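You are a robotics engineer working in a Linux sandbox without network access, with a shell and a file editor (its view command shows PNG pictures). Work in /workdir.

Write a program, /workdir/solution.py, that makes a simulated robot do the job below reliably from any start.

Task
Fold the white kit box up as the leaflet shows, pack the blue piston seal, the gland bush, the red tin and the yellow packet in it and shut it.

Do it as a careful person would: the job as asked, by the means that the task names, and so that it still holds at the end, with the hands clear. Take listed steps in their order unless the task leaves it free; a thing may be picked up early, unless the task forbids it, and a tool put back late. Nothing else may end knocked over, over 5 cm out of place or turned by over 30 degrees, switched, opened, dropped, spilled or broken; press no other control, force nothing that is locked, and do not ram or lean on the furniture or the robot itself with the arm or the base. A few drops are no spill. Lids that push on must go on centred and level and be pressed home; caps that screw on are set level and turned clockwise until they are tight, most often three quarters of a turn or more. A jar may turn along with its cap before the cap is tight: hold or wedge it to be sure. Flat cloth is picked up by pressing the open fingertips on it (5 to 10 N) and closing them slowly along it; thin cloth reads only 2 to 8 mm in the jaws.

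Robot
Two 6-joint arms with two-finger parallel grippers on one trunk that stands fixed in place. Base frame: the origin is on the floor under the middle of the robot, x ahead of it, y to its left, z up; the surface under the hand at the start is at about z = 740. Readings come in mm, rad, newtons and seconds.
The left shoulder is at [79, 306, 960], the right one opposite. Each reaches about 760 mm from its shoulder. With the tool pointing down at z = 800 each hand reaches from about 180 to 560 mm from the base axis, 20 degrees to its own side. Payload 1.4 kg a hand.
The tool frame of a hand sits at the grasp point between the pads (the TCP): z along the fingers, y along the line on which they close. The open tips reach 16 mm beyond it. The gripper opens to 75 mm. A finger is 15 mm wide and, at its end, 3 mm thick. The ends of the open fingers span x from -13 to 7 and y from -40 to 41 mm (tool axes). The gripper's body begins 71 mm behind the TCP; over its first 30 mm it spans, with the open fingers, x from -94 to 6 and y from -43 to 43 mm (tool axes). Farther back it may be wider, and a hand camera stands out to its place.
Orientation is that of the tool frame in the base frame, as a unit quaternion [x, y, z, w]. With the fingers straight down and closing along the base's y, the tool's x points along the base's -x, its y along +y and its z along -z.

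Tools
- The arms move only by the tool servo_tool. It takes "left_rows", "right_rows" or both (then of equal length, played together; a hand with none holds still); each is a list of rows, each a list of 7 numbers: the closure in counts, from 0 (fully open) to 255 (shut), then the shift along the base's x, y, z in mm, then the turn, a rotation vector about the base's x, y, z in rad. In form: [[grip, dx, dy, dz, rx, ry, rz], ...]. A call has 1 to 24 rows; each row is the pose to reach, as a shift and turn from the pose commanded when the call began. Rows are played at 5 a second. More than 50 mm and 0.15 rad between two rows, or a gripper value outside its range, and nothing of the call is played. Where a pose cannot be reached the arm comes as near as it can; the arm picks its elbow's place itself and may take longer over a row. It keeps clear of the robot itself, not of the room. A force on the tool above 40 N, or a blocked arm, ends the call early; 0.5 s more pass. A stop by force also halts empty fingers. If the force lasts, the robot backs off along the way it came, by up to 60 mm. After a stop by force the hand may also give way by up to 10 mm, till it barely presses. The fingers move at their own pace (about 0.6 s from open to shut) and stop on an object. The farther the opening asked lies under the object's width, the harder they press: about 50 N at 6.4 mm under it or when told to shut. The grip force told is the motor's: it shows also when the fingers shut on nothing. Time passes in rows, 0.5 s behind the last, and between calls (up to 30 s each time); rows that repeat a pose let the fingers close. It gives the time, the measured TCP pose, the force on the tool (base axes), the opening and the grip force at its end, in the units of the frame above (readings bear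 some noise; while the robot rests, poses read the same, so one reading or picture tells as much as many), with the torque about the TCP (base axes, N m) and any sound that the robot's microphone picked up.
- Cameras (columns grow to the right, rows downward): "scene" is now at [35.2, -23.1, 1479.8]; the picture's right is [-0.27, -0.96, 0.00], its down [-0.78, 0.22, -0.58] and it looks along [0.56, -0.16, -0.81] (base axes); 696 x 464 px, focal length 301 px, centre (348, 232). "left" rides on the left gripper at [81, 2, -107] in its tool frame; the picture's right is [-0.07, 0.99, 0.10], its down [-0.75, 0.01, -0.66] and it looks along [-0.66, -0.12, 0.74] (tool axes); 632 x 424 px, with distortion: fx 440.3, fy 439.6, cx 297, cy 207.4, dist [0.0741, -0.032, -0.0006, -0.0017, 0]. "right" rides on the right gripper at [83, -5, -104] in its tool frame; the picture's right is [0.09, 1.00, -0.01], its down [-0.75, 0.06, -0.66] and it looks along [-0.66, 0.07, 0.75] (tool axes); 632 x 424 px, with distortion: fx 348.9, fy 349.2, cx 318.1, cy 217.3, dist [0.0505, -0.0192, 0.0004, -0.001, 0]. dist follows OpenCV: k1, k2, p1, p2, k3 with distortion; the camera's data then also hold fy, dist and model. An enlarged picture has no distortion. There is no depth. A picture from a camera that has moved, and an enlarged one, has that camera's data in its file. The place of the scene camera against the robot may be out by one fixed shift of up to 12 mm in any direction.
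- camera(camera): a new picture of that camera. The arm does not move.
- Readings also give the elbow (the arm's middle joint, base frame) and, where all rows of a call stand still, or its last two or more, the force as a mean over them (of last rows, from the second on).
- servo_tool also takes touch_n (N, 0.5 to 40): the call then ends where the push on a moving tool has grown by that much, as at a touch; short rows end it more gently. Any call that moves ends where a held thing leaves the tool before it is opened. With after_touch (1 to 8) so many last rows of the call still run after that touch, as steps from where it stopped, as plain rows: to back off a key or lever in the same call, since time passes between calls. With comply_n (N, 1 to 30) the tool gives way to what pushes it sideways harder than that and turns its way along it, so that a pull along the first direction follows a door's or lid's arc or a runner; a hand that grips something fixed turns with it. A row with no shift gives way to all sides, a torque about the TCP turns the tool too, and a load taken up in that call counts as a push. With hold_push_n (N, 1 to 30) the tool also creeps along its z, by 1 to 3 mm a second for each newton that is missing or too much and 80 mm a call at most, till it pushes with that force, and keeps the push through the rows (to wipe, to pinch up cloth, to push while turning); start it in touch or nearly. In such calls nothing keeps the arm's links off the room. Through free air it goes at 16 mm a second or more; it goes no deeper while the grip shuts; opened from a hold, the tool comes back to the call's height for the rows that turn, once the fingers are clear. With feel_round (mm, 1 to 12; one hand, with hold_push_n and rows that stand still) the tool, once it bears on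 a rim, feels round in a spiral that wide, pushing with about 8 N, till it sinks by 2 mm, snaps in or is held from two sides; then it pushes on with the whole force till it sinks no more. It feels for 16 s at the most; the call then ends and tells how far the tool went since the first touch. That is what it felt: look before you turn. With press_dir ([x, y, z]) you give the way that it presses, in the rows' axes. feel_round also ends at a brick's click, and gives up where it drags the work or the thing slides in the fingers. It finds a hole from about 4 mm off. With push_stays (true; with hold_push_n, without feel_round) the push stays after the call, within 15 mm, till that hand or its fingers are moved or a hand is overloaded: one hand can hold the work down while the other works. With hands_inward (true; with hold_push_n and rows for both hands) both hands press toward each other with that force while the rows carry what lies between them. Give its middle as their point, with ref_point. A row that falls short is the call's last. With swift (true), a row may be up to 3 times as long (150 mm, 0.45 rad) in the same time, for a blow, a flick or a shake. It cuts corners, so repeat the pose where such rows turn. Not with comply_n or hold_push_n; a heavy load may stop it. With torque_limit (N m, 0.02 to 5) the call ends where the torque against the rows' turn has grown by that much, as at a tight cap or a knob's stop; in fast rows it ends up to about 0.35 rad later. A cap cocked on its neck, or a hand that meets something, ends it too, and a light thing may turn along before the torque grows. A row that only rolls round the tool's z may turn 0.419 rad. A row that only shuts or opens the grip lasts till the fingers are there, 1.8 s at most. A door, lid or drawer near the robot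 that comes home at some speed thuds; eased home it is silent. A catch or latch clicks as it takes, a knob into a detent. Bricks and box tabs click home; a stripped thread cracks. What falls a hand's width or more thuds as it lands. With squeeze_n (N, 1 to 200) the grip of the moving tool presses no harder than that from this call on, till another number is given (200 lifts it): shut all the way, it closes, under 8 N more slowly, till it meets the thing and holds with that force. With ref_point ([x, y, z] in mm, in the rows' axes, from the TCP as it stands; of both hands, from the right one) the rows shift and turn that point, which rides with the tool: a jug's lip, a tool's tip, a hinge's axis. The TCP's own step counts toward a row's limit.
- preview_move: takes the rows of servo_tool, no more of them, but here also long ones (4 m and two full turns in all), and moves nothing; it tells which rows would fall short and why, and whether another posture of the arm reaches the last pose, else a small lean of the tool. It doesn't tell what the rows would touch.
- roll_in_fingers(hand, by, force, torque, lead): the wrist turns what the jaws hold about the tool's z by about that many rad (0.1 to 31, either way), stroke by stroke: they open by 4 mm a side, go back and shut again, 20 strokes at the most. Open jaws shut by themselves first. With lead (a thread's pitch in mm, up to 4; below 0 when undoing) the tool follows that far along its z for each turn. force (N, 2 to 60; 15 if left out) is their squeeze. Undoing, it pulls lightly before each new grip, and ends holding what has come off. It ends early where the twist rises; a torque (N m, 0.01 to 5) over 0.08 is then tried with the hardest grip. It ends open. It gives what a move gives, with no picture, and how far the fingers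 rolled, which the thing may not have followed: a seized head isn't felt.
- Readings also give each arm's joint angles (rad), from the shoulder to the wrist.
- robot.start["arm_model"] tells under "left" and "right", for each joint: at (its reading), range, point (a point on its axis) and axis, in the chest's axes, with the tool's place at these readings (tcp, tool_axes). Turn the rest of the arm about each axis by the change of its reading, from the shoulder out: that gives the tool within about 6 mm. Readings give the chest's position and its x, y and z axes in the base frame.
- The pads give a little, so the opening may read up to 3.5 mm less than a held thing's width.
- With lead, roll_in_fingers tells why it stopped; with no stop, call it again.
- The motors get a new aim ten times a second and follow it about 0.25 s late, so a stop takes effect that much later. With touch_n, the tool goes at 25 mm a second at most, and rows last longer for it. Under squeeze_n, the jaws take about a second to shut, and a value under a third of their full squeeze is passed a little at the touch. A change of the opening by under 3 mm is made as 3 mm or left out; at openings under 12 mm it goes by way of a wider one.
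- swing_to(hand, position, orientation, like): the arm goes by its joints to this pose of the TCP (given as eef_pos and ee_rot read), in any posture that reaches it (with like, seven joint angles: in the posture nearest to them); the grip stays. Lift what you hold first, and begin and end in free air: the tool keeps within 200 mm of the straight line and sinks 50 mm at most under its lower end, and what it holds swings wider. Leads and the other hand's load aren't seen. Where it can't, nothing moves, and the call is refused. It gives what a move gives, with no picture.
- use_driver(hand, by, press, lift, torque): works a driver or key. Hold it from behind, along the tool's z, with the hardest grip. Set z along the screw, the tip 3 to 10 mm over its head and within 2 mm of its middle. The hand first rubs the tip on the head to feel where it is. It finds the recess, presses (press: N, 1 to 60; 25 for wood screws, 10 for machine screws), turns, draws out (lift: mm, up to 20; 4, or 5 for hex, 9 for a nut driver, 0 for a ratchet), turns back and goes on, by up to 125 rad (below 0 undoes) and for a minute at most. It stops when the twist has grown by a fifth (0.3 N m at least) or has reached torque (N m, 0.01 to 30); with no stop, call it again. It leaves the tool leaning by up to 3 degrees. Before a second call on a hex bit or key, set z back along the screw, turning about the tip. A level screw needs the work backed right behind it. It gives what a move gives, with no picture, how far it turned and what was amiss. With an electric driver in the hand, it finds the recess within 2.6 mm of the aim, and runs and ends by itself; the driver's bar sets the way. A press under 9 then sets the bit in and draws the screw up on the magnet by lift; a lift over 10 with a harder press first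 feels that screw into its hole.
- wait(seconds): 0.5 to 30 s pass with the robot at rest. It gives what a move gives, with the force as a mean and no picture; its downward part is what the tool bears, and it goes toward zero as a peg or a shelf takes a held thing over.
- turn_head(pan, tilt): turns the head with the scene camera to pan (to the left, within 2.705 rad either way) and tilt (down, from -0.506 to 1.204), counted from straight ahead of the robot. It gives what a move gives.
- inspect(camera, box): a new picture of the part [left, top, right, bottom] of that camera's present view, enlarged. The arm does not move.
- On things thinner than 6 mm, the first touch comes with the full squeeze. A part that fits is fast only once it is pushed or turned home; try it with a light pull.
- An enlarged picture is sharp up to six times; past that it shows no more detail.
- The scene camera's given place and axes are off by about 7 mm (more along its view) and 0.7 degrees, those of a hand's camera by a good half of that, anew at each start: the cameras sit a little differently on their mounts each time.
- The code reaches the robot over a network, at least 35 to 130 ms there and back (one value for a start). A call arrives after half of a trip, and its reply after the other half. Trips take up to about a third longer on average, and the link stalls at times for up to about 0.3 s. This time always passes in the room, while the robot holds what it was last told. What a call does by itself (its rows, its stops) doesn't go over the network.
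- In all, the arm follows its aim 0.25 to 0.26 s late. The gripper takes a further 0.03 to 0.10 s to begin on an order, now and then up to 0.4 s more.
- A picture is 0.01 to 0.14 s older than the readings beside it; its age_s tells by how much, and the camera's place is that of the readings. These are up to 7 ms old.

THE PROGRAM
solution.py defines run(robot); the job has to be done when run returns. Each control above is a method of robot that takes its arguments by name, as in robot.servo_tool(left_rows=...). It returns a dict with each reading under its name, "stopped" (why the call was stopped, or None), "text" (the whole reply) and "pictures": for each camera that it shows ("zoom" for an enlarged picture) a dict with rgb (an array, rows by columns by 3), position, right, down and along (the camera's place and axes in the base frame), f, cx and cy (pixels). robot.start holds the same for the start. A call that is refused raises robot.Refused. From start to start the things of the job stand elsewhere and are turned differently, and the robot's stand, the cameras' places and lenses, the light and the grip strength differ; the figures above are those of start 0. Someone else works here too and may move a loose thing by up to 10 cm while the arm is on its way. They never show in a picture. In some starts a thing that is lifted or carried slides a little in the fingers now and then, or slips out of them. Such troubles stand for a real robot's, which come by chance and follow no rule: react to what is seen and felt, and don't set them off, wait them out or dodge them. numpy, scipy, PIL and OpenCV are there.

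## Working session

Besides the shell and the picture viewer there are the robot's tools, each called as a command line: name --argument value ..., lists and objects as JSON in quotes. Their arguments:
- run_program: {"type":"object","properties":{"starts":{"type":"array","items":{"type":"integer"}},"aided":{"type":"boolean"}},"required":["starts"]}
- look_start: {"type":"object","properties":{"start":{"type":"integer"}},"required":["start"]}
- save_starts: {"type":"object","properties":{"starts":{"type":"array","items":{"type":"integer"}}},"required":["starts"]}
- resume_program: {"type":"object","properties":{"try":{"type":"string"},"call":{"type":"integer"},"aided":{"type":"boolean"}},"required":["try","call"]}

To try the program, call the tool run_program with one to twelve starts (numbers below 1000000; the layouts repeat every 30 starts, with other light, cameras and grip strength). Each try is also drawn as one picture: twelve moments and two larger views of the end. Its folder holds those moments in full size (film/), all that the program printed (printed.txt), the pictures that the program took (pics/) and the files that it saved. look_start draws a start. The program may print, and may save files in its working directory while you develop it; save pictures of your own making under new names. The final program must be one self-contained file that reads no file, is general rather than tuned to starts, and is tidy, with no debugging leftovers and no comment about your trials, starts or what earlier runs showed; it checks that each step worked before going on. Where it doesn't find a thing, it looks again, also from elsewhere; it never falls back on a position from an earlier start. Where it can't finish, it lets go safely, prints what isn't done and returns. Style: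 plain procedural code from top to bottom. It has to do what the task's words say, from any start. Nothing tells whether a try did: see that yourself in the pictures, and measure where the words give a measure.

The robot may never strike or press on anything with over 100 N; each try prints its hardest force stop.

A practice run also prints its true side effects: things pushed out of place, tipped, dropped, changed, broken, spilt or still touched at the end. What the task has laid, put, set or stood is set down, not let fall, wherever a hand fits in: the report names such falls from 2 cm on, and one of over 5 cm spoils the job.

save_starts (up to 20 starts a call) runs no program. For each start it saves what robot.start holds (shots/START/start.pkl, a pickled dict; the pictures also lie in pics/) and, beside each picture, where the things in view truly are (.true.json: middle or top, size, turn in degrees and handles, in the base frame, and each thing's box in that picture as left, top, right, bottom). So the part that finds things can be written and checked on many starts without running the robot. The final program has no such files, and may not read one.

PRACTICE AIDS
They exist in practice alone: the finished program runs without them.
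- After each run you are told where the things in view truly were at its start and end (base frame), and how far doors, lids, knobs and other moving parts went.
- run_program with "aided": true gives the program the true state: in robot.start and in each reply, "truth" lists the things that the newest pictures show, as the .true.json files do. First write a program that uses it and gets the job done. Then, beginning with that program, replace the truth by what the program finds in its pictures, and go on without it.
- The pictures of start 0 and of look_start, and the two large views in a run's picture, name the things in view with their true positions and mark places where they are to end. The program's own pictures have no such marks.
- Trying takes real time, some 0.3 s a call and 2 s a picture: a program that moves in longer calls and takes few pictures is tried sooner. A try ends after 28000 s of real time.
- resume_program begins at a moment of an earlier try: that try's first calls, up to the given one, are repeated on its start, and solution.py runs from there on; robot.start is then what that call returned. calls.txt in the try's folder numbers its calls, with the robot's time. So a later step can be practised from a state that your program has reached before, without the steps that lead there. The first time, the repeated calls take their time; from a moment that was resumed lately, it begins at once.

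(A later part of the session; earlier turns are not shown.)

```bash
cd /workdir && wc -l dev/parts/*.py && cat solution.py
```

```text
  357 dev/parts/p1.py
  298 dev/parts/p2.py
  114 dev/parts/p3.py
  352 dev/parts/p4.py
  138 dev/parts/p5.py
  100 dev/parts/p6.py
   35 dev/parts/p7.py
  159 dev/parts/p8.py
   15 dev/parts/p9.py
 1568 total
import sys; sys.path.insert(0,'/workdir/dev')
import sol,dv
from dv import *
def run(robot): main(robot,go)
def go():
    table_hooks(); fold_hooks(); D.fix=True
    sol.survey(); mark(); sol.make_room(); sol.calibrate(); sol.fold_box()
```

```bash
cd /workdir && cat dev/parts/p1.py
```

```text
"""Fold the flat kit box, pack the four parts in it and shut it.

Lengths are in mm, forces in N and fold angles in degrees. A hand is named by
its side s: -1 is left, +1 is right. The box frame has its origin under the
middle of the floor panel, x to the right, y toward the lid and z up.
"""
import re
from types import SimpleNamespace

import cv2
import numpy as np
from scipy.ndimage import binary_fill_holes, distance_transform_edt, label, map_coordinates
from scipy.optimize import linear_sum_assignment
from scipy.spatial.transform import Rotation

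S = SimpleNamespace()  # all that is known about the robot and the work
HAND = {-1: "left", 1: "right"}
Z = np.array([0, 0, 1.0])
rad, deg, norm = np.radians, np.degrees, np.linalg.norm


class Stuck(Exception):
    """A step could not be done."""


# ---------------------------------------------------------------- geometry


def sn(a):
    return np.sin(rad(a))


def cs(a):
    return np.cos(rad(a))


def wrap(a):
    return (a + 180) % 360 - 180


def unit(v):
    v = np.asarray(v, float)
    return v / (norm(v, axis=-1, keepdims=True) + 1e-12)


def bearing_of(v):
    return deg(np.arctan2(v[1], v[0]))


def rot(v):
    """The rotation matrix of a rotation vector (rad)."""
    return cv2.Rodrigues(np.array(v, float))[0]


def rotvec(R):
    return Rotation.from_matrix(R).as_rotvec()


def spin(a):
    return rot([0, 0, rad(a)])


def axes(z, x):
    """Tool axes with z as given and x as near to the given way as can be."""
    z = unit(z)
    x = unit(np.array(x, float) - z * (z @ x))
    return np.c_[x, np.cross(z, x), z]


def about(point, turn):
    """The 4 x 4 motion that turns about a point (rotation vector in degrees)."""
    M = np.eye(4)
    M[:3, :3] = rot(rad(turn))
    M[:3, 3] = point - M[:3, :3] @ point
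    return M


def apply(M, p):
    return np.asarray(p, float) @ M[:3, :3].T + M[:3, 3]


# ---------------------------------------------------------------- the box

CARD = 1.4  # half the card's thickness


def mirrored(half):
    return half + [(-x, y) for x, y in half[::-1]]


def make_panels():
    """name: (parent, point on the crease, crease axis, outline when flat)"""
    panels = {
        "floor": (None, None, None, mirrored([(86.5, -74), (86.5, 74)])),
        "front": ("floor", (0, -74), (-1, 0), mirrored([(87.4, -119), (87.4, -79), (86, -74)])),
        "top": ("front", (0, -119), (-1, 0), mirrored([(83.1, -125.9), (83.1, -119)])),
        "inner": ("top", (0, -125.9), (-1, 0), mirrored(
            [(29.7, -167.5), (32, -170.5), (62.6, -170.5), (64.6, -167.5), (80.3, -167.5), (83.1, -125.9)])),
        "back": ("floor", (0, 74), (1, 0), mirrored([(86, 74), (86, 119.1)])),
        "lid": ("back", (0, 119.1), (1, 0), mirrored([(82.1, 119.1), (82.1, 256.4), (76.8, 257.6)])),
        "flap": ("lid", (0, 257.6), (1, 0), mirrored([(76.8, 257.6), (65.2, 293.1)])),
    }
    for s in (-1, 1):
        for name, parent, point, axis, outline in [
            ("side", "floor", (s * 86.5, 0), (0, -s), [(86.5, -70.8), (130.6, -70.8), (130.6, 70.8), (86.5, 70.8)]),
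            ("front ear", ("side", s), (0, -70.8), (-1, 0),
             [(89.2, -70.8), (89.2, -128.3), (118.8, -128.3), (128.7, -108.3), (128.7, -70.8)]),
            ("back ear", ("side", s), (0, 70.8), (1, 0),
             [(128.7, 70.8), (128.7, 103), (118.8, 123), (89.2, 123), (89.2, 70.8)]),
            ("wing", "lid", (s * 82.1, 0), (0, -s),
             [(82.1, 125), (88.9, 126.8), (97.6, 132.6), (108.6, 146.8), (118.3, 165.5), (118.3, 235.7),
              (82.1, 249.6)]),
        ]:
            panels[name, s] = (parent, point, axis, [(s * x, y) for x, y in outline][::s])
    return panels


PANELS = make_panels()
NAMES = list(PANELS)

# What is estimated from the pictures lies in one vector, S.x: the box's x, y and
# yaw, the table's height, how far the tray is rocked back, the fold angles, the
# error of the scene camera and, for each arm, the errors of its joints (0:6),
# of its stand (6:11) and of its camera's mount (11:17), and its sag (17:20).
TABLE, ROCK = 3, 4
FOLD = {name: 4 + i for i, name in enumerate(NAMES)}
SCENE = slice(19, 25)
ARM = {-1: slice(25, 45), 1: slice(45, 65)}
SPREAD = np.r_[0, 0, 0, 10, np.zeros(15), [9] * 3, [.7] * 3,
               ([2.5] * 6 + [8, 8, 3, .3, .3] + [4] * 3 + [.5] * 3 + [1] * 3) * 2]


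def box_frame(x):
    M = np.eye(4)
    M[:3, :3] = spin(x[2])
    M[:3, 3] = x[0], x[1], x[TABLE]
    return M


def panel_frames(x):
    """For each panel, the motion from the flat blank to where it is."""
    F = [box_frame(x) @ about([0, 74, CARD], [-x[ROCK], 0, 0])]
    for name in NAMES[1:]:
        parent, point, axis, _ = PANELS[name]
        F.append(F[NAMES.index(parent)] @ about([*point, CARD], np.array([*axis, 0]) * x[FOLD[name]]))
    return np.array(F)


def angle(name):
    return S.x[FOLD[name]]


def at(*p):
    """A point of the box frame in the base frame."""
    return apply(box_frame(S.x), p)


def along(*v):
    """A direction of the box frame in the base frame."""
    return spin(S.x[2]) @ np.array(v, float)


def tool(z, x=(0, -1, 0)):
    """Tool axes given in the box frame."""
    return spin(S.x[2]) @ axes(z, x)


# ---------------------------------------------------------------- the arms

JOINTS = [0, 1, 3, 4, 5, 6]
TIP = np.array([0, 0, 16.0])  # the fingertips in the tool frame
STIFFNESS = np.array([80, 80, 80, 10, 10, 10]) * 1e3  # of the joints, N mm / rad
MARGINS = rad([[3, 3, 22, 3, 3, 3], [-3, -3, -3, -3, -3, -3]])  # kept from the joints' limits
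LAG = np.array([4, 13, 11, 7, 7, 8]) * 1e-3  # by how much friction keeps a joint back, rad


def arm_model(start, s):
    m, chest = start["arm_model"][HAND[s]], np.array(start["chest position"])
    return dict(at=np.array(m["at"])[JOINTS], range=np.array(m["range"])[JOINTS].T,
                point=np.array(m["point"])[JOINTS] + chest, axis=unit(np.array(m["axis"])[JOINTS]),
                tcp=m["tcp"] + chest, R=Rotation.from_matrix(np.array(m["tool_axes"]).T).as_matrix())


def forward(s, q):
    """The TCP, the tool's axes and each joint's point and axis at these joint angles."""
    m, R, t, points, lines = S.model[s], np.eye(3), np.zeros(3), [], []
    for point, axis, a in zip(m["point"], m["axis"], q - m["at"]):
        points.append(R @ point + t)
        lines.append(R @ axis)
        R = R @ rot(axis * a)
        t = points[-1] - R @ point
    return R @ m["tcp"] + t, R @ m["R"], np.array(points), np.array(lines)


def inverse(s, p, R, q, limits=(-9, 9)):
    """Joint angles near q that bring the fingertips exactly, and the tool's axes nearly, to a pose of the TCP."""
    for k in range(60):
        p0, R0, points, lines = forward(s, q)
        weight = 200 if k < 8 else 25
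        e = np.r_[p - p0 + (R - R0) @ TIP, weight * rotvec(R @ R0.T)]
        J = np.c_[np.cross(lines, p0 + R0 @ TIP - points), weight * lines]
        for _ in range(2):
            step = np.linalg.solve(J @ J.T + 25 * np.eye(6), J @ e)
            J[(q <= limits[0]) & (step < 0) | (q >= limits[1]) & (step > 0)] = 0
        if abs(e).max() < .02 or k > 8 and abs(step).max() < 1e-4:
            break
        q = np.clip(q + step * min(1, .3 / (abs(step).max() + 1e-9)), *limits)
    return q, norm(e[:3]), deg(norm(e[3:]) / weight)


def stand(s, x):
    """Where the arm's stand truly is, as a motion from where it is said to be."""
    c = x[ARM[s]]
    M = about(S.model[s]["point"][0], [c[9], c[10], 0])
    M[:3, 3] += c[6:9]
    return M


def joint_errors(s, q, x):
    c = x[ARM[s]]
    p, R, points, lines = forward(s, q)
    lever = (np.cross(p + R @ [-40, 0, -130] - points, -Z) * lines).sum(1) / 300
    return rad(c[:6] + lever * c[[17, 17, 18, 19, 19, 19]])


def true_pose(s, q, x=None):
    """The fingertips, the tool's axes and the joints as they truly lie at these joint readings."""
    x = S.x if x is None else x
    M = stand(s, x)
    p, R, points, _ = forward(s, q + joint_errors(s, q, x))
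    return apply(M, p + R @ TIP), M[:3, :3] @ R, apply(M, points)


def true_inverse(s, tip, R, q):
    """The joint readings for a true pose, and by how many degrees the tool has to lean away from it."""
    M, limits = np.linalg.inv(stand(s, S.x)), S.model[s]["range"] + MARGINS
    for _ in range(2):
        errors = joint_errors(s, q, S.x)
        q, miss, lean = inverse(s, apply(M, tip - R @ TIP), M[:3, :3] @ R, q + errors, limits + errors)
        q = q - errors
    return q, lean if miss < 4 else 180


def read_pose(s):
    return np.array(S.reply[HAND[s] + "_eef_pos"]), Rotation.from_quat(S.reply[HAND[s] + "_ee_rot"]).as_matrix()


def read_joints(s):
    return inverse(s, *read_pose(s), np.array(S.reply[HAND[s] + "_joint angles"])[JOINTS])[0]


def gap(s):
    return S.reply[HAND[s] + "_finger_gap"]


def tip_now(s):
    return true_pose(s, read_joints(s))[0]


def aim(s):
    return true_pose(s, S.arm[s]["q"])[:2]


def tip_jacobian(s, q):
    p, R, points, lines = forward(s, q)
    return np.cross(lines, p + R @ TIP - points)


def stiffness(s):
    J = tip_jacobian(s, S.arm[s]["q"])
    return np.linalg.inv(J.T @ (J / STIFFNESS[:, None]))


def push_now(s):
    """The force with which the fingertips press, from how far they trail their command."""
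    return S.arm[s]["push"] + stiffness(s) @ (aim(s)[0] - tip_now(s))


def call(name, **arguments):
    reply = getattr(S.robot, name)(**arguments)
    if "left_eef_pos" in reply:
        S.reply = reply
        S.clicks += sum(line.count("click") for line in reply["text"].split("\n") if "heard" in line)
    return reply


def plan(paths, speed, ramp):
    """Each arm's state at every row along paths of (tip, tool axes[, opening[, push]])."""
    here = {s: (*aim(s), S.arm[s]["gap"], S.arm[s]["push"]) for s in paths}
    state, rows = S.arm, []
    for k in range(max(map(len, paths.values()))):
        there, n = {}, 1
        for s, path in paths.items():
            tip, R, opening, push = (*path[min(k, len(path) - 1)], None, None)[:4]
            a = here[s]
            b = there[s] = tip, R, a[2] if opening is None else opening, 0 * Z if push is None else push
            n = max(n, norm(b[0] - a[0]) / speed, norm(rotvec(R @ a[1].T)) / .13, norm(b[3] - a[3]) / ramp)
        for u in np.linspace(0, 1, int(np.ceil(n - .01)) + 1)[1:]:
            state = dict(state)
            for s, old in state.items():
                q, opening, push = old["q"], old["gap"], old["push"]
                if s in paths:
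                    a, b = here[s], there[s]
                    tip, opening, push = (a[j] + (b[j] - a[j]) * u for j in (0, 2, 3))
                    q, lean = true_inverse(s, tip, rot(u * rotvec(b[1] @ a[1].T)) @ a[1], q)
                    if lean > 30:
                        raise Stuck(f"the {HAND[s]} hand cannot reach {tip.round()}")
                lag = np.clip(old["lag"] + 2 * (q - old["q"]), -LAG, LAG)
                low, high = S.model[s]["range"]
                command = np.clip(q + lag + tip_jacobian(s, q) @ push / STIFFNESS, low + .005, high - .005)
                state[s] = dict(q=q, lag=lag, gap=opening, push=push, command=forward(s, command)[:2])
            rows.append(state)
        here = there
    return rows


def move(paths, speed=40, ramp=3, **options):
    """Play the hands' paths together; speed is in mm a row and ramp in N a row."""
    states, hands, i, stops = plan(paths, speed, ramp), list(paths), 0, 0
    while i < len(states):
        rows, index = {s: [] for s in hands}, []
        last = {s: S.arm[s]["command"] for s in hands}
        for j in range(i, len(states)):
            step = {s: (states[j][s]["command"][0] - last[s][0], rotvec(states[j][s]["command"][1] @ last[s][1].T))
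                    for s in hands}
            n = int(max(max(norm(d) / 48, norm(w) / .135) for d, w in step.values())) + 1
            if index and (len(index) + n > 24 or max(norm(r[-1][4:]) for r in rows.values()) > 1.4):
                break
            for s in hands:
                p, R = S.arm[s]["command"]
                for u in np.linspace(0, 1, n + 1)[1:]:
                    rows[s].append([round(255 * (1 - states[j][s]["gap"] / 75))] + np.r_[
                        last[s][0] + u * step[s][0] - p, rotvec(rot(u * step[s][1]) @ last[s][1] @ R.T)].tolist())
                last[s] = states[j][s]["command"]
            index += [j] * n
        reply = call("servo_tool", **{HAND[s] + "_rows": r for s, r in rows.items()}, **options)
        row = re.search(r"row (\d+)", reply["stopped"] or "")
        j = index[min(len(index), int(row.group(1))) - 1] if row else index[-1]
        S.arm, i = {s: dict(a) for s, a in states[j].items()}, j + 1
        if reply["stopped"] or "out of reach" in reply["text"]:
            for s in HAND:
                S.arm[s]["command"] = read_pose(s)
            stops += 1
            if "left the tool" not in (reply["stopped"] or "") or stops > 3:
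                raise Stuck(reply["stopped"] or "a hand fell short of its aim")
            hands, i = list(HAND), j


def go(s, *path, **options):
    move({s: path}, **options)


def rise(s, height=75, opening=None):
    """Waypoints that take the push off and lift the hand."""
    tip, R = aim(s)
    return [(tip, R, opening), (np.r_[tip[:2], max(tip[2], S.x[TABLE] + height)], R)]
```

```bash
cd /workdir && cat dev/parts/p2.py dev/parts/p3.py
```

```text
# ---------------------------------------------------------------- seeing the box


def make_edges():
    """Points along all panel borders: panel, x, y, direction (2), and the crease's index in S.x (0: a cut edge)."""
    rows, labels = [], np.full((480, 280), -1, np.int16)
    for i, (name, (_, _, _, outline)) in enumerate(PANELS.items()):
        corners = np.array(outline, float)
        cv2.fillPoly(labels, [np.round(corners + [140, 180]).astype(np.int32)], i)
        for a, b in zip(corners, np.roll(corners, -1, 0)):
            crease = 0
            for other, (parent, point, axis, _) in PANELS.items():
                if parent and name in (other, parent) and abs((np.array([a, b]) - point) @ axis[::-1]).max() < .1:
                    crease = FOLD[other]
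            n = int(norm(b - a) / 4)
            rows += [(i, *(a + (b - a) * (k + .5) / n), *unit(b - a), crease) for k in range(n)]
    return np.array(rows), labels


EDGES, LABELS = make_edges()


def edge_points(x, eye):
    """Where the borders of the faces turned to the eye lie, their directions, and the way out of each face."""
    F = panel_frames(x)[EDGES[:, 0].astype(int)]
    P = np.einsum("nij,nj->ni", F[:, :3, :2], EDGES[:, 1:3]) + CARD * F[:, :3, 2] + F[:, :3, 3]
    D = np.einsum("nij,nj->ni", F[:, :3, :2], EDGES[:, 3:5])
    out = np.cross(D, F[:, :3, 2])
    face = np.sign(((eye - P) * F[:, :3, 2]).sum(1))[:, None]
    fold = np.clip(x[EDGES[:, 5].astype(int)] * (EDGES[:, 5] > 0) / 90, 0, 1)[:, None]
    return P + CARD * (face * F[:, :3, 2] - np.where(face > 0, 1, -.3) * fold * out), D, out


def arm_balls(s, own_camera=False):
    """Balls (x, y, z, radius) that cover an arm."""
    tip, R, joints = true_pose(s, read_joints(s))
    balls = [(-44, 0, -120, 62), (-44, 0, -170, 50), (-44, 0, -215, 52), (-44, 0, -255, 62)]
    if not own_camera:
        balls += [(95, 0, -143, 34), (55, 0, -146, 18), (25, 0, -146, 18)]
    for x, y, z, r in [(0, 2, -4, 9), (-4, 3, -15, 13), (-12, 4, -30, 21), (-8, 8, -50, 20), (-38, 8, -52, 24),
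                       (-12, 12, -76, 26), (-62, 12, -80, 32)]:
        balls += [(x, k * (y + gap(s) / 2), z, r) for k in (-1, 1)]
    balls = np.array(balls, float)
    balls[:, :3] = tip + balls[:, :3] @ R.T
    links = np.vstack([np.linspace(joints[1], joints[2], 8), np.linspace(joints[2], joints[3], 8)])
    return np.vstack([balls, np.c_[links, [66] * 16]])


def hidden(view, eye, P):
    """Which points an arm or the trunk hides from the eye."""
    rays, centres = unit(P - eye), view["balls"][:, :3] - eye
    depth = rays @ centres.T
    near = (centres ** 2).sum(1) - depth ** 2 < view["balls"][:, 3] ** 2
    behind = (near & (depth > 0) & (depth < norm(P - eye, axis=1)[:, None])).any(1)
    return behind | (view["side"] == 0) & (eye[0] + rays[:, 0] / rays[:, 2] * (880 - eye[2]) < 165)


def picture_axes(picture):
    return Rotation.from_matrix(np.c_[picture["right"], picture["down"], picture["along"]]).as_matrix()


def camera_pose(view, x):
    """The true place and axes of the camera that took a view."""
    s = view["side"]
    if not s:
        return view["position"] + x[SCENE][:3], rot(rad(x[SCENE][3:])) @ view["axes"]
    tip, R, _ = true_pose(s, view["q"], x)
    c = x[ARM[s]]
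    return tip + R @ (S.mount[s][0] - TIP + c[11:14]), R @ rot(rad(c[14:17])) @ S.mount[s][1]


def project(view, eye, R, P):
    """The pixels of points; what lies behind or far beside the camera lands outside the picture."""
    D = (P - eye) @ R
    depth = np.maximum(D[..., 2], 1)
    x, y = D[..., 0] / depth, D[..., 1] / depth
    if "dist" in view:
        k1, k2, p1, p2 = view["dist"][:4]
        r = np.minimum(x * x + y * y, 2)
        k = 1 + k1 * r + k2 * r * r
        x, y = x * k + 2 * p1 * x * y + p2 * (r + 2 * x * x), y * k + p1 * (r + 2 * y * y) + 2 * p2 * x * y
    return np.stack([view["cx"] + view["f"] * x, view["cy"] + view.get("fy", view["f"]) * y], -1)


def in_picture(view, u, margin=5):
    return ((u > margin) & (u < np.array(view["rgb"].shape[1::-1]) - 1 - margin)).all(-1)


def take(s, points=None):
    """A view from a hand's camera or, for s = 0, from the scene camera, enlarged round the points if given."""
    name = HAND.get(s, "scene")
    if points is None:
        view = dict(call("camera", camera=name)["pictures"][name])
    else:
        u = project(S.overview, *camera_pose(S.overview, S.x), points)
        size = np.array(S.overview["rgb"].shape[1::-1])
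        half = size * np.clip(((np.ptp(u, axis=0) + 16) / size).max(), 1 / 6, .9) / 2
        middle = np.clip((u.min(0) + u.max(0)) / 2, half, size - half)
        view = dict(call("inspect", camera=name, box=np.r_[middle - half, middle + half].tolist())["pictures"]["zoom"])
    view.update(side=s, axes=picture_axes(view), balls=np.vstack([arm_balls(k, k == s) for k in HAND]))
    if s:
        R = view["axes"] @ S.mount[s][1].T
        view["q"] = inverse(s, view["position"] - R @ S.mount[s][0], R, read_joints(s))[0]
        view["load"] = norm(S.arm[s]["push"])
    return view


def channels(view):
    """How white and how warm each pixel is: shaded card can be as dark as the table, but not as coloured."""
    if "channels" not in view:
        rgb = cv2.GaussianBlur(view["rgb"].astype(np.float32), (0, 0), .9)
        view["channels"] = np.dstack([np.log(.7 * rgb.min(2) + .3 * rgb.mean(2) + 25),
                                      1.5 * np.log((rgb[..., 0] + 25) / (rgb[..., 2] + 25))])
    return view["channels"]


def edge_maps(view, slack):
    """For eight directions, how clearly an edge passes within slack pixels of each pixel (0 to 1)."""
    slack = max(1, int(round(slack)))
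    if ("maps", slack) not in view:
        smooth = cv2.GaussianBlur(channels(view), (0, 0), 1)
        gx, gy = cv2.Sobel(smooth, -1, 1, 0) / 8, cv2.Sobel(smooth, -1, 0, 1) / 8
        grain, maps = 1.5 * np.median(np.hypot(gx, gy)[::4, ::4], (0, 1)), []
        for a in np.arange(8, dtype=np.float32) * 22.5:
            g = abs(gx * cs(a) + gy * sn(a)) - 1.2 * abs(gy * cs(a) - gx * sn(a)) - grain
            g = np.maximum(np.maximum(g[..., 0], g[..., 1]), 0)
            g = cv2.dilate(cv2.blur(g / (g + .008), (3, 3)), np.ones((2 * (slack // 2) + 1,) * 2))
            maps.append(cv2.GaussianBlur(g, (0, 0), slack / 2))
        view["maps", slack] = np.array(maps)
    return view["maps", slack]


def visible_edges(view, x, eye, R):
    """The edge points that the view should show: indices, points, image normals, and whether the cut face shows."""
    P, D, out = edge_points(x, eye)
    u = project(view, eye, R, P)
    crease = EDGES[:, 5].astype(int)
    k = np.flatnonzero(in_picture(view, u) & ((P - eye) @ R[:, 2] > 40) & ((crease == 0) | (x[crease] > 25)))
    k = k[~hidden(view, eye, P[k])]
    for i, M in enumerate(np.linalg.inv(panel_frames(x))):
        a, b = apply(M, eye) - CARD * Z, apply(M, P[k]) - CARD * Z
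        hit = a[:2] + (b[:, :2] - a[:2]) * (a[2] / (a[2] - b[:, 2] + 1e-9))[:, None]
        col, row = np.clip(hit + [140.5, 180.5], 0, [279, 479]).astype(int).T
        k = k[(LABELS[row, col] != i) | (b[:, 2] * np.sign(a[2]) > -.5)]
    t = unit(project(view, eye, R, P[k] + D[k]) - u[k])
    n = np.c_[t[:, 1], -t[:, 0]]
    n *= np.where(((project(view, eye, R, P[k] + out[k]) - u[k]) * n).sum(1) < 0, -1, 1)[:, None]
    return k, P[k], n, (crease[k] == 0) & ((unit(eye - P[k]) * out[k]).sum(1) > .15)


def pixels_per_mm(view):
    return view["f"] / norm(view["position"] - at(0, 30, 20))


def support(view, x, slack, motions=None, panels=None):
    """How well a view's edges bear out the state x (slack in mm), for each rigid motion of the box."""
    eye, R = camera_pose(view, x)
    k, P, n, _ = visible_edges(view, x, eye, R)
    weight = np.where(EDGES[k, 5] > 0, .5, 1)
    if panels is not None:
        keep = np.isin(EDGES[k, 0], panels)
        crowding = np.exp((unit(P[keep] - eye) @ unit(P - eye).T - 1) * ((P - eye) ** 2).sum(1) / 2.5 ** 2).sum(1)
        P, n, weight = P[keep], n[keep], 1 / crowding
    maps = edge_maps(view, slack * pixels_per_mm(view))
    way = np.round(np.arctan2(n[:, 1], n[:, 0]) / np.pi * 8).astype(int) % 8
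    P = P[None] if motions is None else P @ motions[:, :3, :3].transpose(0, 2, 1) + motions[:, None, :3, 3]
    u = project(view, eye, R, P)
    inside = in_picture(view, u, 1)
    u = np.where(inside[..., None], u + .5, 0).astype(int)
    return ((maps[way, u[..., 1], u[..., 0]] - .25) * inside) @ weight


def measure_edges(view, x, eye, R, reach):
    """Find the picture's edge near each visible edge point: indices, pixels, normals, found."""
    k, P, n, cut = visible_edges(view, x, eye, R)
    u, steps = project(view, eye, R, P), np.arange(-reach - 1.5, reach + 1.6, .5)
    U = u[:, None, None] + steps[:, None, None] * n[:, None, None] \
        + np.array([-3, -1, 1, 3])[:, None] * (n @ [[0, 1], [-1, 0]])[:, None, None]
    white, warm = (map_coordinates(channels(view)[..., i], [U[..., 1], U[..., 0]], order=1, mode="nearest") for i in (0, 1))
    v = np.exp(white).mean(2)
    drop = (v[:, :-2] - v[:, 2:]) / v.max(1, keepdims=True, initial=1)
    flat = (P[:, 2] < x[TABLE] + 4) & (EDGES[k, 5] == 0)
    warming = (warm[:, 2:] - warm[:, :-2]).mean(2) * .7 * ~flat[:, None]
    drop = np.where((cut | flat)[:, None], drop + warming, np.hypot(drop, warming))
    rows = np.arange(len(k))
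    j = (drop * (1 - .5 * (steps[1:-1] / (reach + 1)) ** 2))[:, 1:-1].argmax(1) + 1
    a, b, c = drop[rows, j - 1], drop[rows, j], drop[rows, j + 1]
    offset = steps[j + 1] + .5 * np.clip(.5 * (a - c) / (a - 2 * b + c - 1e-9), -1, 1)
    return k, u + offset[:, None] * n, n, (b > .012) & (b >= a) & (b >= c)


def refine(views, x, cov, reaches=(4, 3, 2, 1.2, 1.2), start=None):
    """Fit the state to the views' edges (reaches in mm). Gives the state, its covariance and the share that fits."""
    n, prior = len(x), np.r_[x, np.zeros(6 * len(views))]
    wobble = [(.5 + .15 * v["load"] if v["side"] else .05) * np.array([1, 1, 1, .3, .3, .3]) for v in views]
    P = np.diag(np.r_[np.zeros(n), np.concatenate(wobble) ** 2])
    P[:n, :n] = cov
    y, loose = prior.copy(), [i for i in range(SCENE.start) if cov[i, i] > 0]
    y[:n] = x if start is None else start
    for reach in reaches:
        H, g, shown, fitting = np.zeros_like(P), np.zeros(len(y)), np.zeros(len(NAMES)), np.zeros(len(NAMES))
        for i, view in enumerate(views):
            own = slice(n + 6 * i, n + 6 * i + 6)

            def pose(y):
                eye, R = camera_pose(view, y)
                return eye + y[own][:3], rot(rad(y[own][3:])) @ R

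            eye, R = pose(y)
            pixels = max(2, reach * pixels_per_mm(view))
            k, seen, normal, found = measure_edges(view, y, eye, R, pixels)
            points = edge_points(y, eye)[0][k]
            miss = ((seen - project(view, eye, R, points)) * normal).sum(1)
            J = np.zeros((len(k), len(y)))
            for j in loose + list(np.r_[ARM.get(view["side"], SCENE), own]):
                z = y + .01 * (np.arange(len(y)) == j)
                u = project(view, eye, R, edge_points(z, eye)[0][k]) if j in loose else project(view, *pose(z), points)
                J[:, j] = (miss - ((seen - u) * normal).sum(1)) / .01
            weight = found * (abs(J).max(1, initial=0) < 200) * np.where(EDGES[k, 5] > 0, .1, .5) \
                / (1 + (miss / (.3 * pixels)) ** 2)
            H += J.T @ (J * weight[:, None])
            g += J.T @ (weight * (miss + J @ (y - prior)))
            panel, cut = EDGES[k, 0].astype(int), EDGES[k, 5] == 0
            shown += np.bincount(panel, cut, len(NAMES))
            fitting += np.bincount(panel, cut & found & (abs(miss) < .7 * pixels), len(NAMES))
        after = np.linalg.solve(np.eye(len(y)) + P @ H, P)
        y = prior + after @ g
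    return y[:n], (after + after.T)[:n, :n] / 2, fitting.sum() / (shown.sum() + 10)


def loosen(spreads):
    """The covariance with the given entries of the state set free again."""
    cov = S.cov.copy()
    for i, spread in spreads.items():
        cov[i], cov[:, i] = 0, 0
        cov[i, i] = spread ** 2
    return cov


def seek_pose(views, x, shift, turn, step):
    """The state with the box moved to where the views show it, at most shift mm and turn degrees away."""
    shifts = np.arange(-shift, shift + .1, step)
    shifts = np.stack(np.meshgrid(shifts, shifts), -1).reshape(-1, 2)
    motions = np.tile(np.eye(4), (len(shifts), 1, 1))
    motions[:, :2, 3] = shifts
    best = -np.inf, x
    for a in np.arange(-turn, turn + .1, step / 2):
        y = x.copy()
        y[2] += a
        score = sum(support(view, y, step, motions) for view in views)
        y[:2] += shifts[score.argmax()]
        best = max(best, (score.max(), y), key=lambda b: b[0])
    return best[1]


def seek_angle(views, x, name, low, high):
    """The state with one fold at the angle that the views show. The floor's is that of a box lying on its lid."""
    family = [name]
    for other, panel in PANELS.items():
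        family += [other] * (panel[0] in family)
    tried = np.tile(x, (int((high - low) / (1 if name in ("floor", "back", "lid") else 2.5)) + 1, 1))
    tried[:, [ROCK, FOLD["back"]] if name == "floor" else [FOLD[name]]] = np.linspace([low], [high], len(tried))
    scores = [sum(support(view, y, 2, panels=[NAMES.index(k) for k in family])[0] for view in views) for y in tried]
    return tried[np.argmax(scores - .3 * np.linspace(-1, 1, len(tried)) ** 2)]


GRID = 4  # mm a pixel in the plan of the table
PLAN = np.stack(np.meshgrid(np.arange(100, 900, GRID), np.arange(-680, 680, GRID), indexing="ij"), -1)


def plan_view(view, xy, height):
    """The view's colours at the given places on a level plane, and where it shows that plane."""
    eye, R = camera_pose(view, S.x)
    P = np.concatenate([xy, np.full(xy.shape[:2] + (1,), S.x[TABLE] + height)], -1)
    u = project(view, eye, R, P).astype(np.float32)
    shows = in_picture(view, u, 1) & ((P - eye) @ R[:, 2] > 30)
    shows[shows] = ~hidden(view, eye, P[shows])
    return cv2.remap(view["rgb"].astype(np.float32), u[..., 0], u[..., 1], cv2.INTER_LINEAR), shows


def find_blank(view):
    """The state with the flat blank where its outline shows best, anywhere on the table."""
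    rgb, shows = plan_view(view, PLAN, 2)
    white = cv2.GaussianBlur(np.log(rgb.min(2) + 25), (0, 0), 1.6)
    g = np.stack(np.gradient(white), -1)
    g = (g / (norm(g, axis=2, keepdims=True) + .01) * shows[..., None]).astype(np.float32)
    g, cut = np.pad(g, ((40, 40), (0, 0), (0, 0))), EDGES[EDGES[:, 5] == 0]
    best = -np.inf, None
    for yaw in range(-180, 180, 3):
        R, pattern = spin(yaw)[:2, :2], np.zeros((129, 129, 2), np.float32)
        pattern[tuple(np.round((cut[:, 1:3] - [0, 60]) @ R.T / GRID + 64).astype(int).T)] = \
            (cut[:, [4, 3]] * [-1, 1]) @ R.T
        score = cv2.matchTemplate(g, pattern, cv2.TM_CCORR)
        i, j = np.unravel_index(score.argmax(), score.shape)
        best = max(best, (score.max(), [*(PLAN[i + 24, j + 64] - R @ [0, 60]), yaw]), key=lambda b: b[0])
    return np.r_[best[1], S.x[3:]]


# ---------------------------------------------------------------- getting to know the robot and the table


def upright(heading, lean=0):
    """Tool axes pointing down, leaning toward the heading, with the camera looking that way."""
    return spin(heading) @ axes([sn(lean), 0, -cs(lean)], [-1, 0, 0])


def above(x, y, height):
    return np.array([x, y, S.x[TABLE] + height])


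def clear_view(*hands):
    """Take the hands out to the sides."""
    move({s: rise(s, 170) + [(above(220, -s * 520, 220), upright(-s * 30))] for s in hands})


def stand_back(s):
    """Take a hand out of the other one's way."""
    if -s * aim(s)[0][1] < 260:
        go(s, *rise(s, 90))
        travel(s, above(330, -s * 330, 120), upright(0))


def steady(view):
    """Take a hand's view of the box into the estimate, first seeking how the camera is truly turned."""
    s, (eye, _) = view["side"], camera_pose(view, S.x)
    wide = 9 if S.cov[ARM[s], ARM[s]][5, 5] > 3 else 3
    turns = np.stack(np.meshgrid(*[np.linspace(-wide, wide, 15)] * 3), -1).reshape(-1, 3)
    motions = np.array([about(eye, turn) for turn in turns])
    best = motions[support(view, S.x, wide * 1.2, motions).argmax()]
    P = visible_edges(view, S.x, *camera_pose(view, S.x))[1][::6]
    if len(P) < 8:
        return False
    seen, x = project(view, *camera_pose(view, S.x), apply(best, P)), S.x
    for _ in range(3):
        u = project(view, *camera_pose(view, x), P)
        J = np.array([(project(view, *camera_pose(view, x + d), P) - u).ravel() / .01 for d in .01 * np.eye(len(x))])
        x = S.x + S.cov @ J @ np.linalg.solve(J.T @ S.cov @ J + 400 * np.eye(u.size), (seen - u).ravel() + (x - S.x) @ J)
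    x, cov, share = refine([view], S.x, S.cov, (14, 10, 7, 4, 2, 1.2, 1.2), x)
    if share > .55:
        S.x, S.cov = x, cov
    return share > .55


def see_blank():
    """Find the flat blank anywhere on the table."""
    for _ in range(3):
        S.overview = take(0)
        x, _, _ = refine([S.overview], find_blank(S.overview), loosen({0: 20, 1: 20, 2: 5}), (10, 7, 5))
        view = take(0, edge_points(x, S.overview["position"])[0])
        x, cov, share = refine([view], np.r_[x[:3], S.x[3:]], loosen({0: 20, 1: 20, 2: 5}), start=x)
        if share > .6:
            S.x, S.cov = x, cov
            return
        clear_view(-1, 1)
    raise Stuck("the flat box is not to be seen")


def survey():
    """Find the blank, and learn roughly from it how the arms and the cameras are off."""
    clear_view(-1, 1)
    call("turn_head", pan=0, tilt=1.05)
    see_blank()
    map_table(S.overview)
    S.place = choose_place()
    S.lid_place = np.array([352, S.place[1] / 2, -90])
    find_parts(PARTS)
    for x, y, height, lean in [(250, 380, 200, 10), (370, 330, 170, 0), (290, 190, 130, 0)]:
        paths = {}
        for s in HAND:
            d = at(0, 40, 0) - above(x, -s * y, 0)
            paths[s] = [(above(x, -s * y, height), upright(np.clip(bearing_of(d), -75, 75), lean))]
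        move(paths)
        for s in HAND:
            if not steady(take(s)):
                see_blank()



def calibrate():
    """Look at the blank from the postures of the work to come, to learn exactly where the fingertips are."""
    park(-1, 1)
    for x, y, height, inward, ahead, camera in [(125, -90, 60, 10, 0, 125), (125, -110, 50, 22, 12, 90), (75, -40, 45, 31, 12, 25),
                                                (120, 150, 70, 55, 5, 0), (110, 170, 50, 30, 20, 0), (130, -20, 70, 0, 0, 0)]:
        move({s: [(at(s * x, y, height), tool([-s * sn(inward), sn(ahead), -cs(inward)], [s * sn(camera), -cs(camera), 0]), 75)]
              for s in HAND})
        for s in HAND:
            if not steady(take(s)):
                see_blank()


def look(*changed, hands=()):
    """See how the box lies now. For each fold that may have moved much, changed holds (name, lowest, highest)."""
    spread = np.r_[6, 6, 3, np.zeros(len(S.x) - 3)]
    for shift, turn, step in [(24, 12, 4), (128, 32, 8), (128, 32, 8)]:
        x = S.x.copy()
        for name, low, high in changed:
            x[FOLD[name]], spread[FOLD[name]] = (low + high) / 2, min(5, (high - low) / 8)
        P = edge_points(x, S.overview["position"])[0][(EDGES[:, 2] < 150) | (x[FOLD["back"]] > 10)]
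        views = [take(0, np.vstack([P + d * (shift + 5) for d in np.vstack([np.eye(3), -np.eye(3)])]))]
        views += [take(s) for s in hands]
        x = seek_pose(views, x, shift, turn, step)
        for fold in changed + changed[:-1]:
            x = seek_angle(views, x, *fold)
        x, _, share = refine(views, x, np.diag(spread ** 2), (3, 2, 1.5, 1.2))
        if share > .5:
            S.x = x
            return
        if shift > 12:
            let_go()
            clear_view(-1, 1)
    raise Stuck("the box is not to be seen")
```

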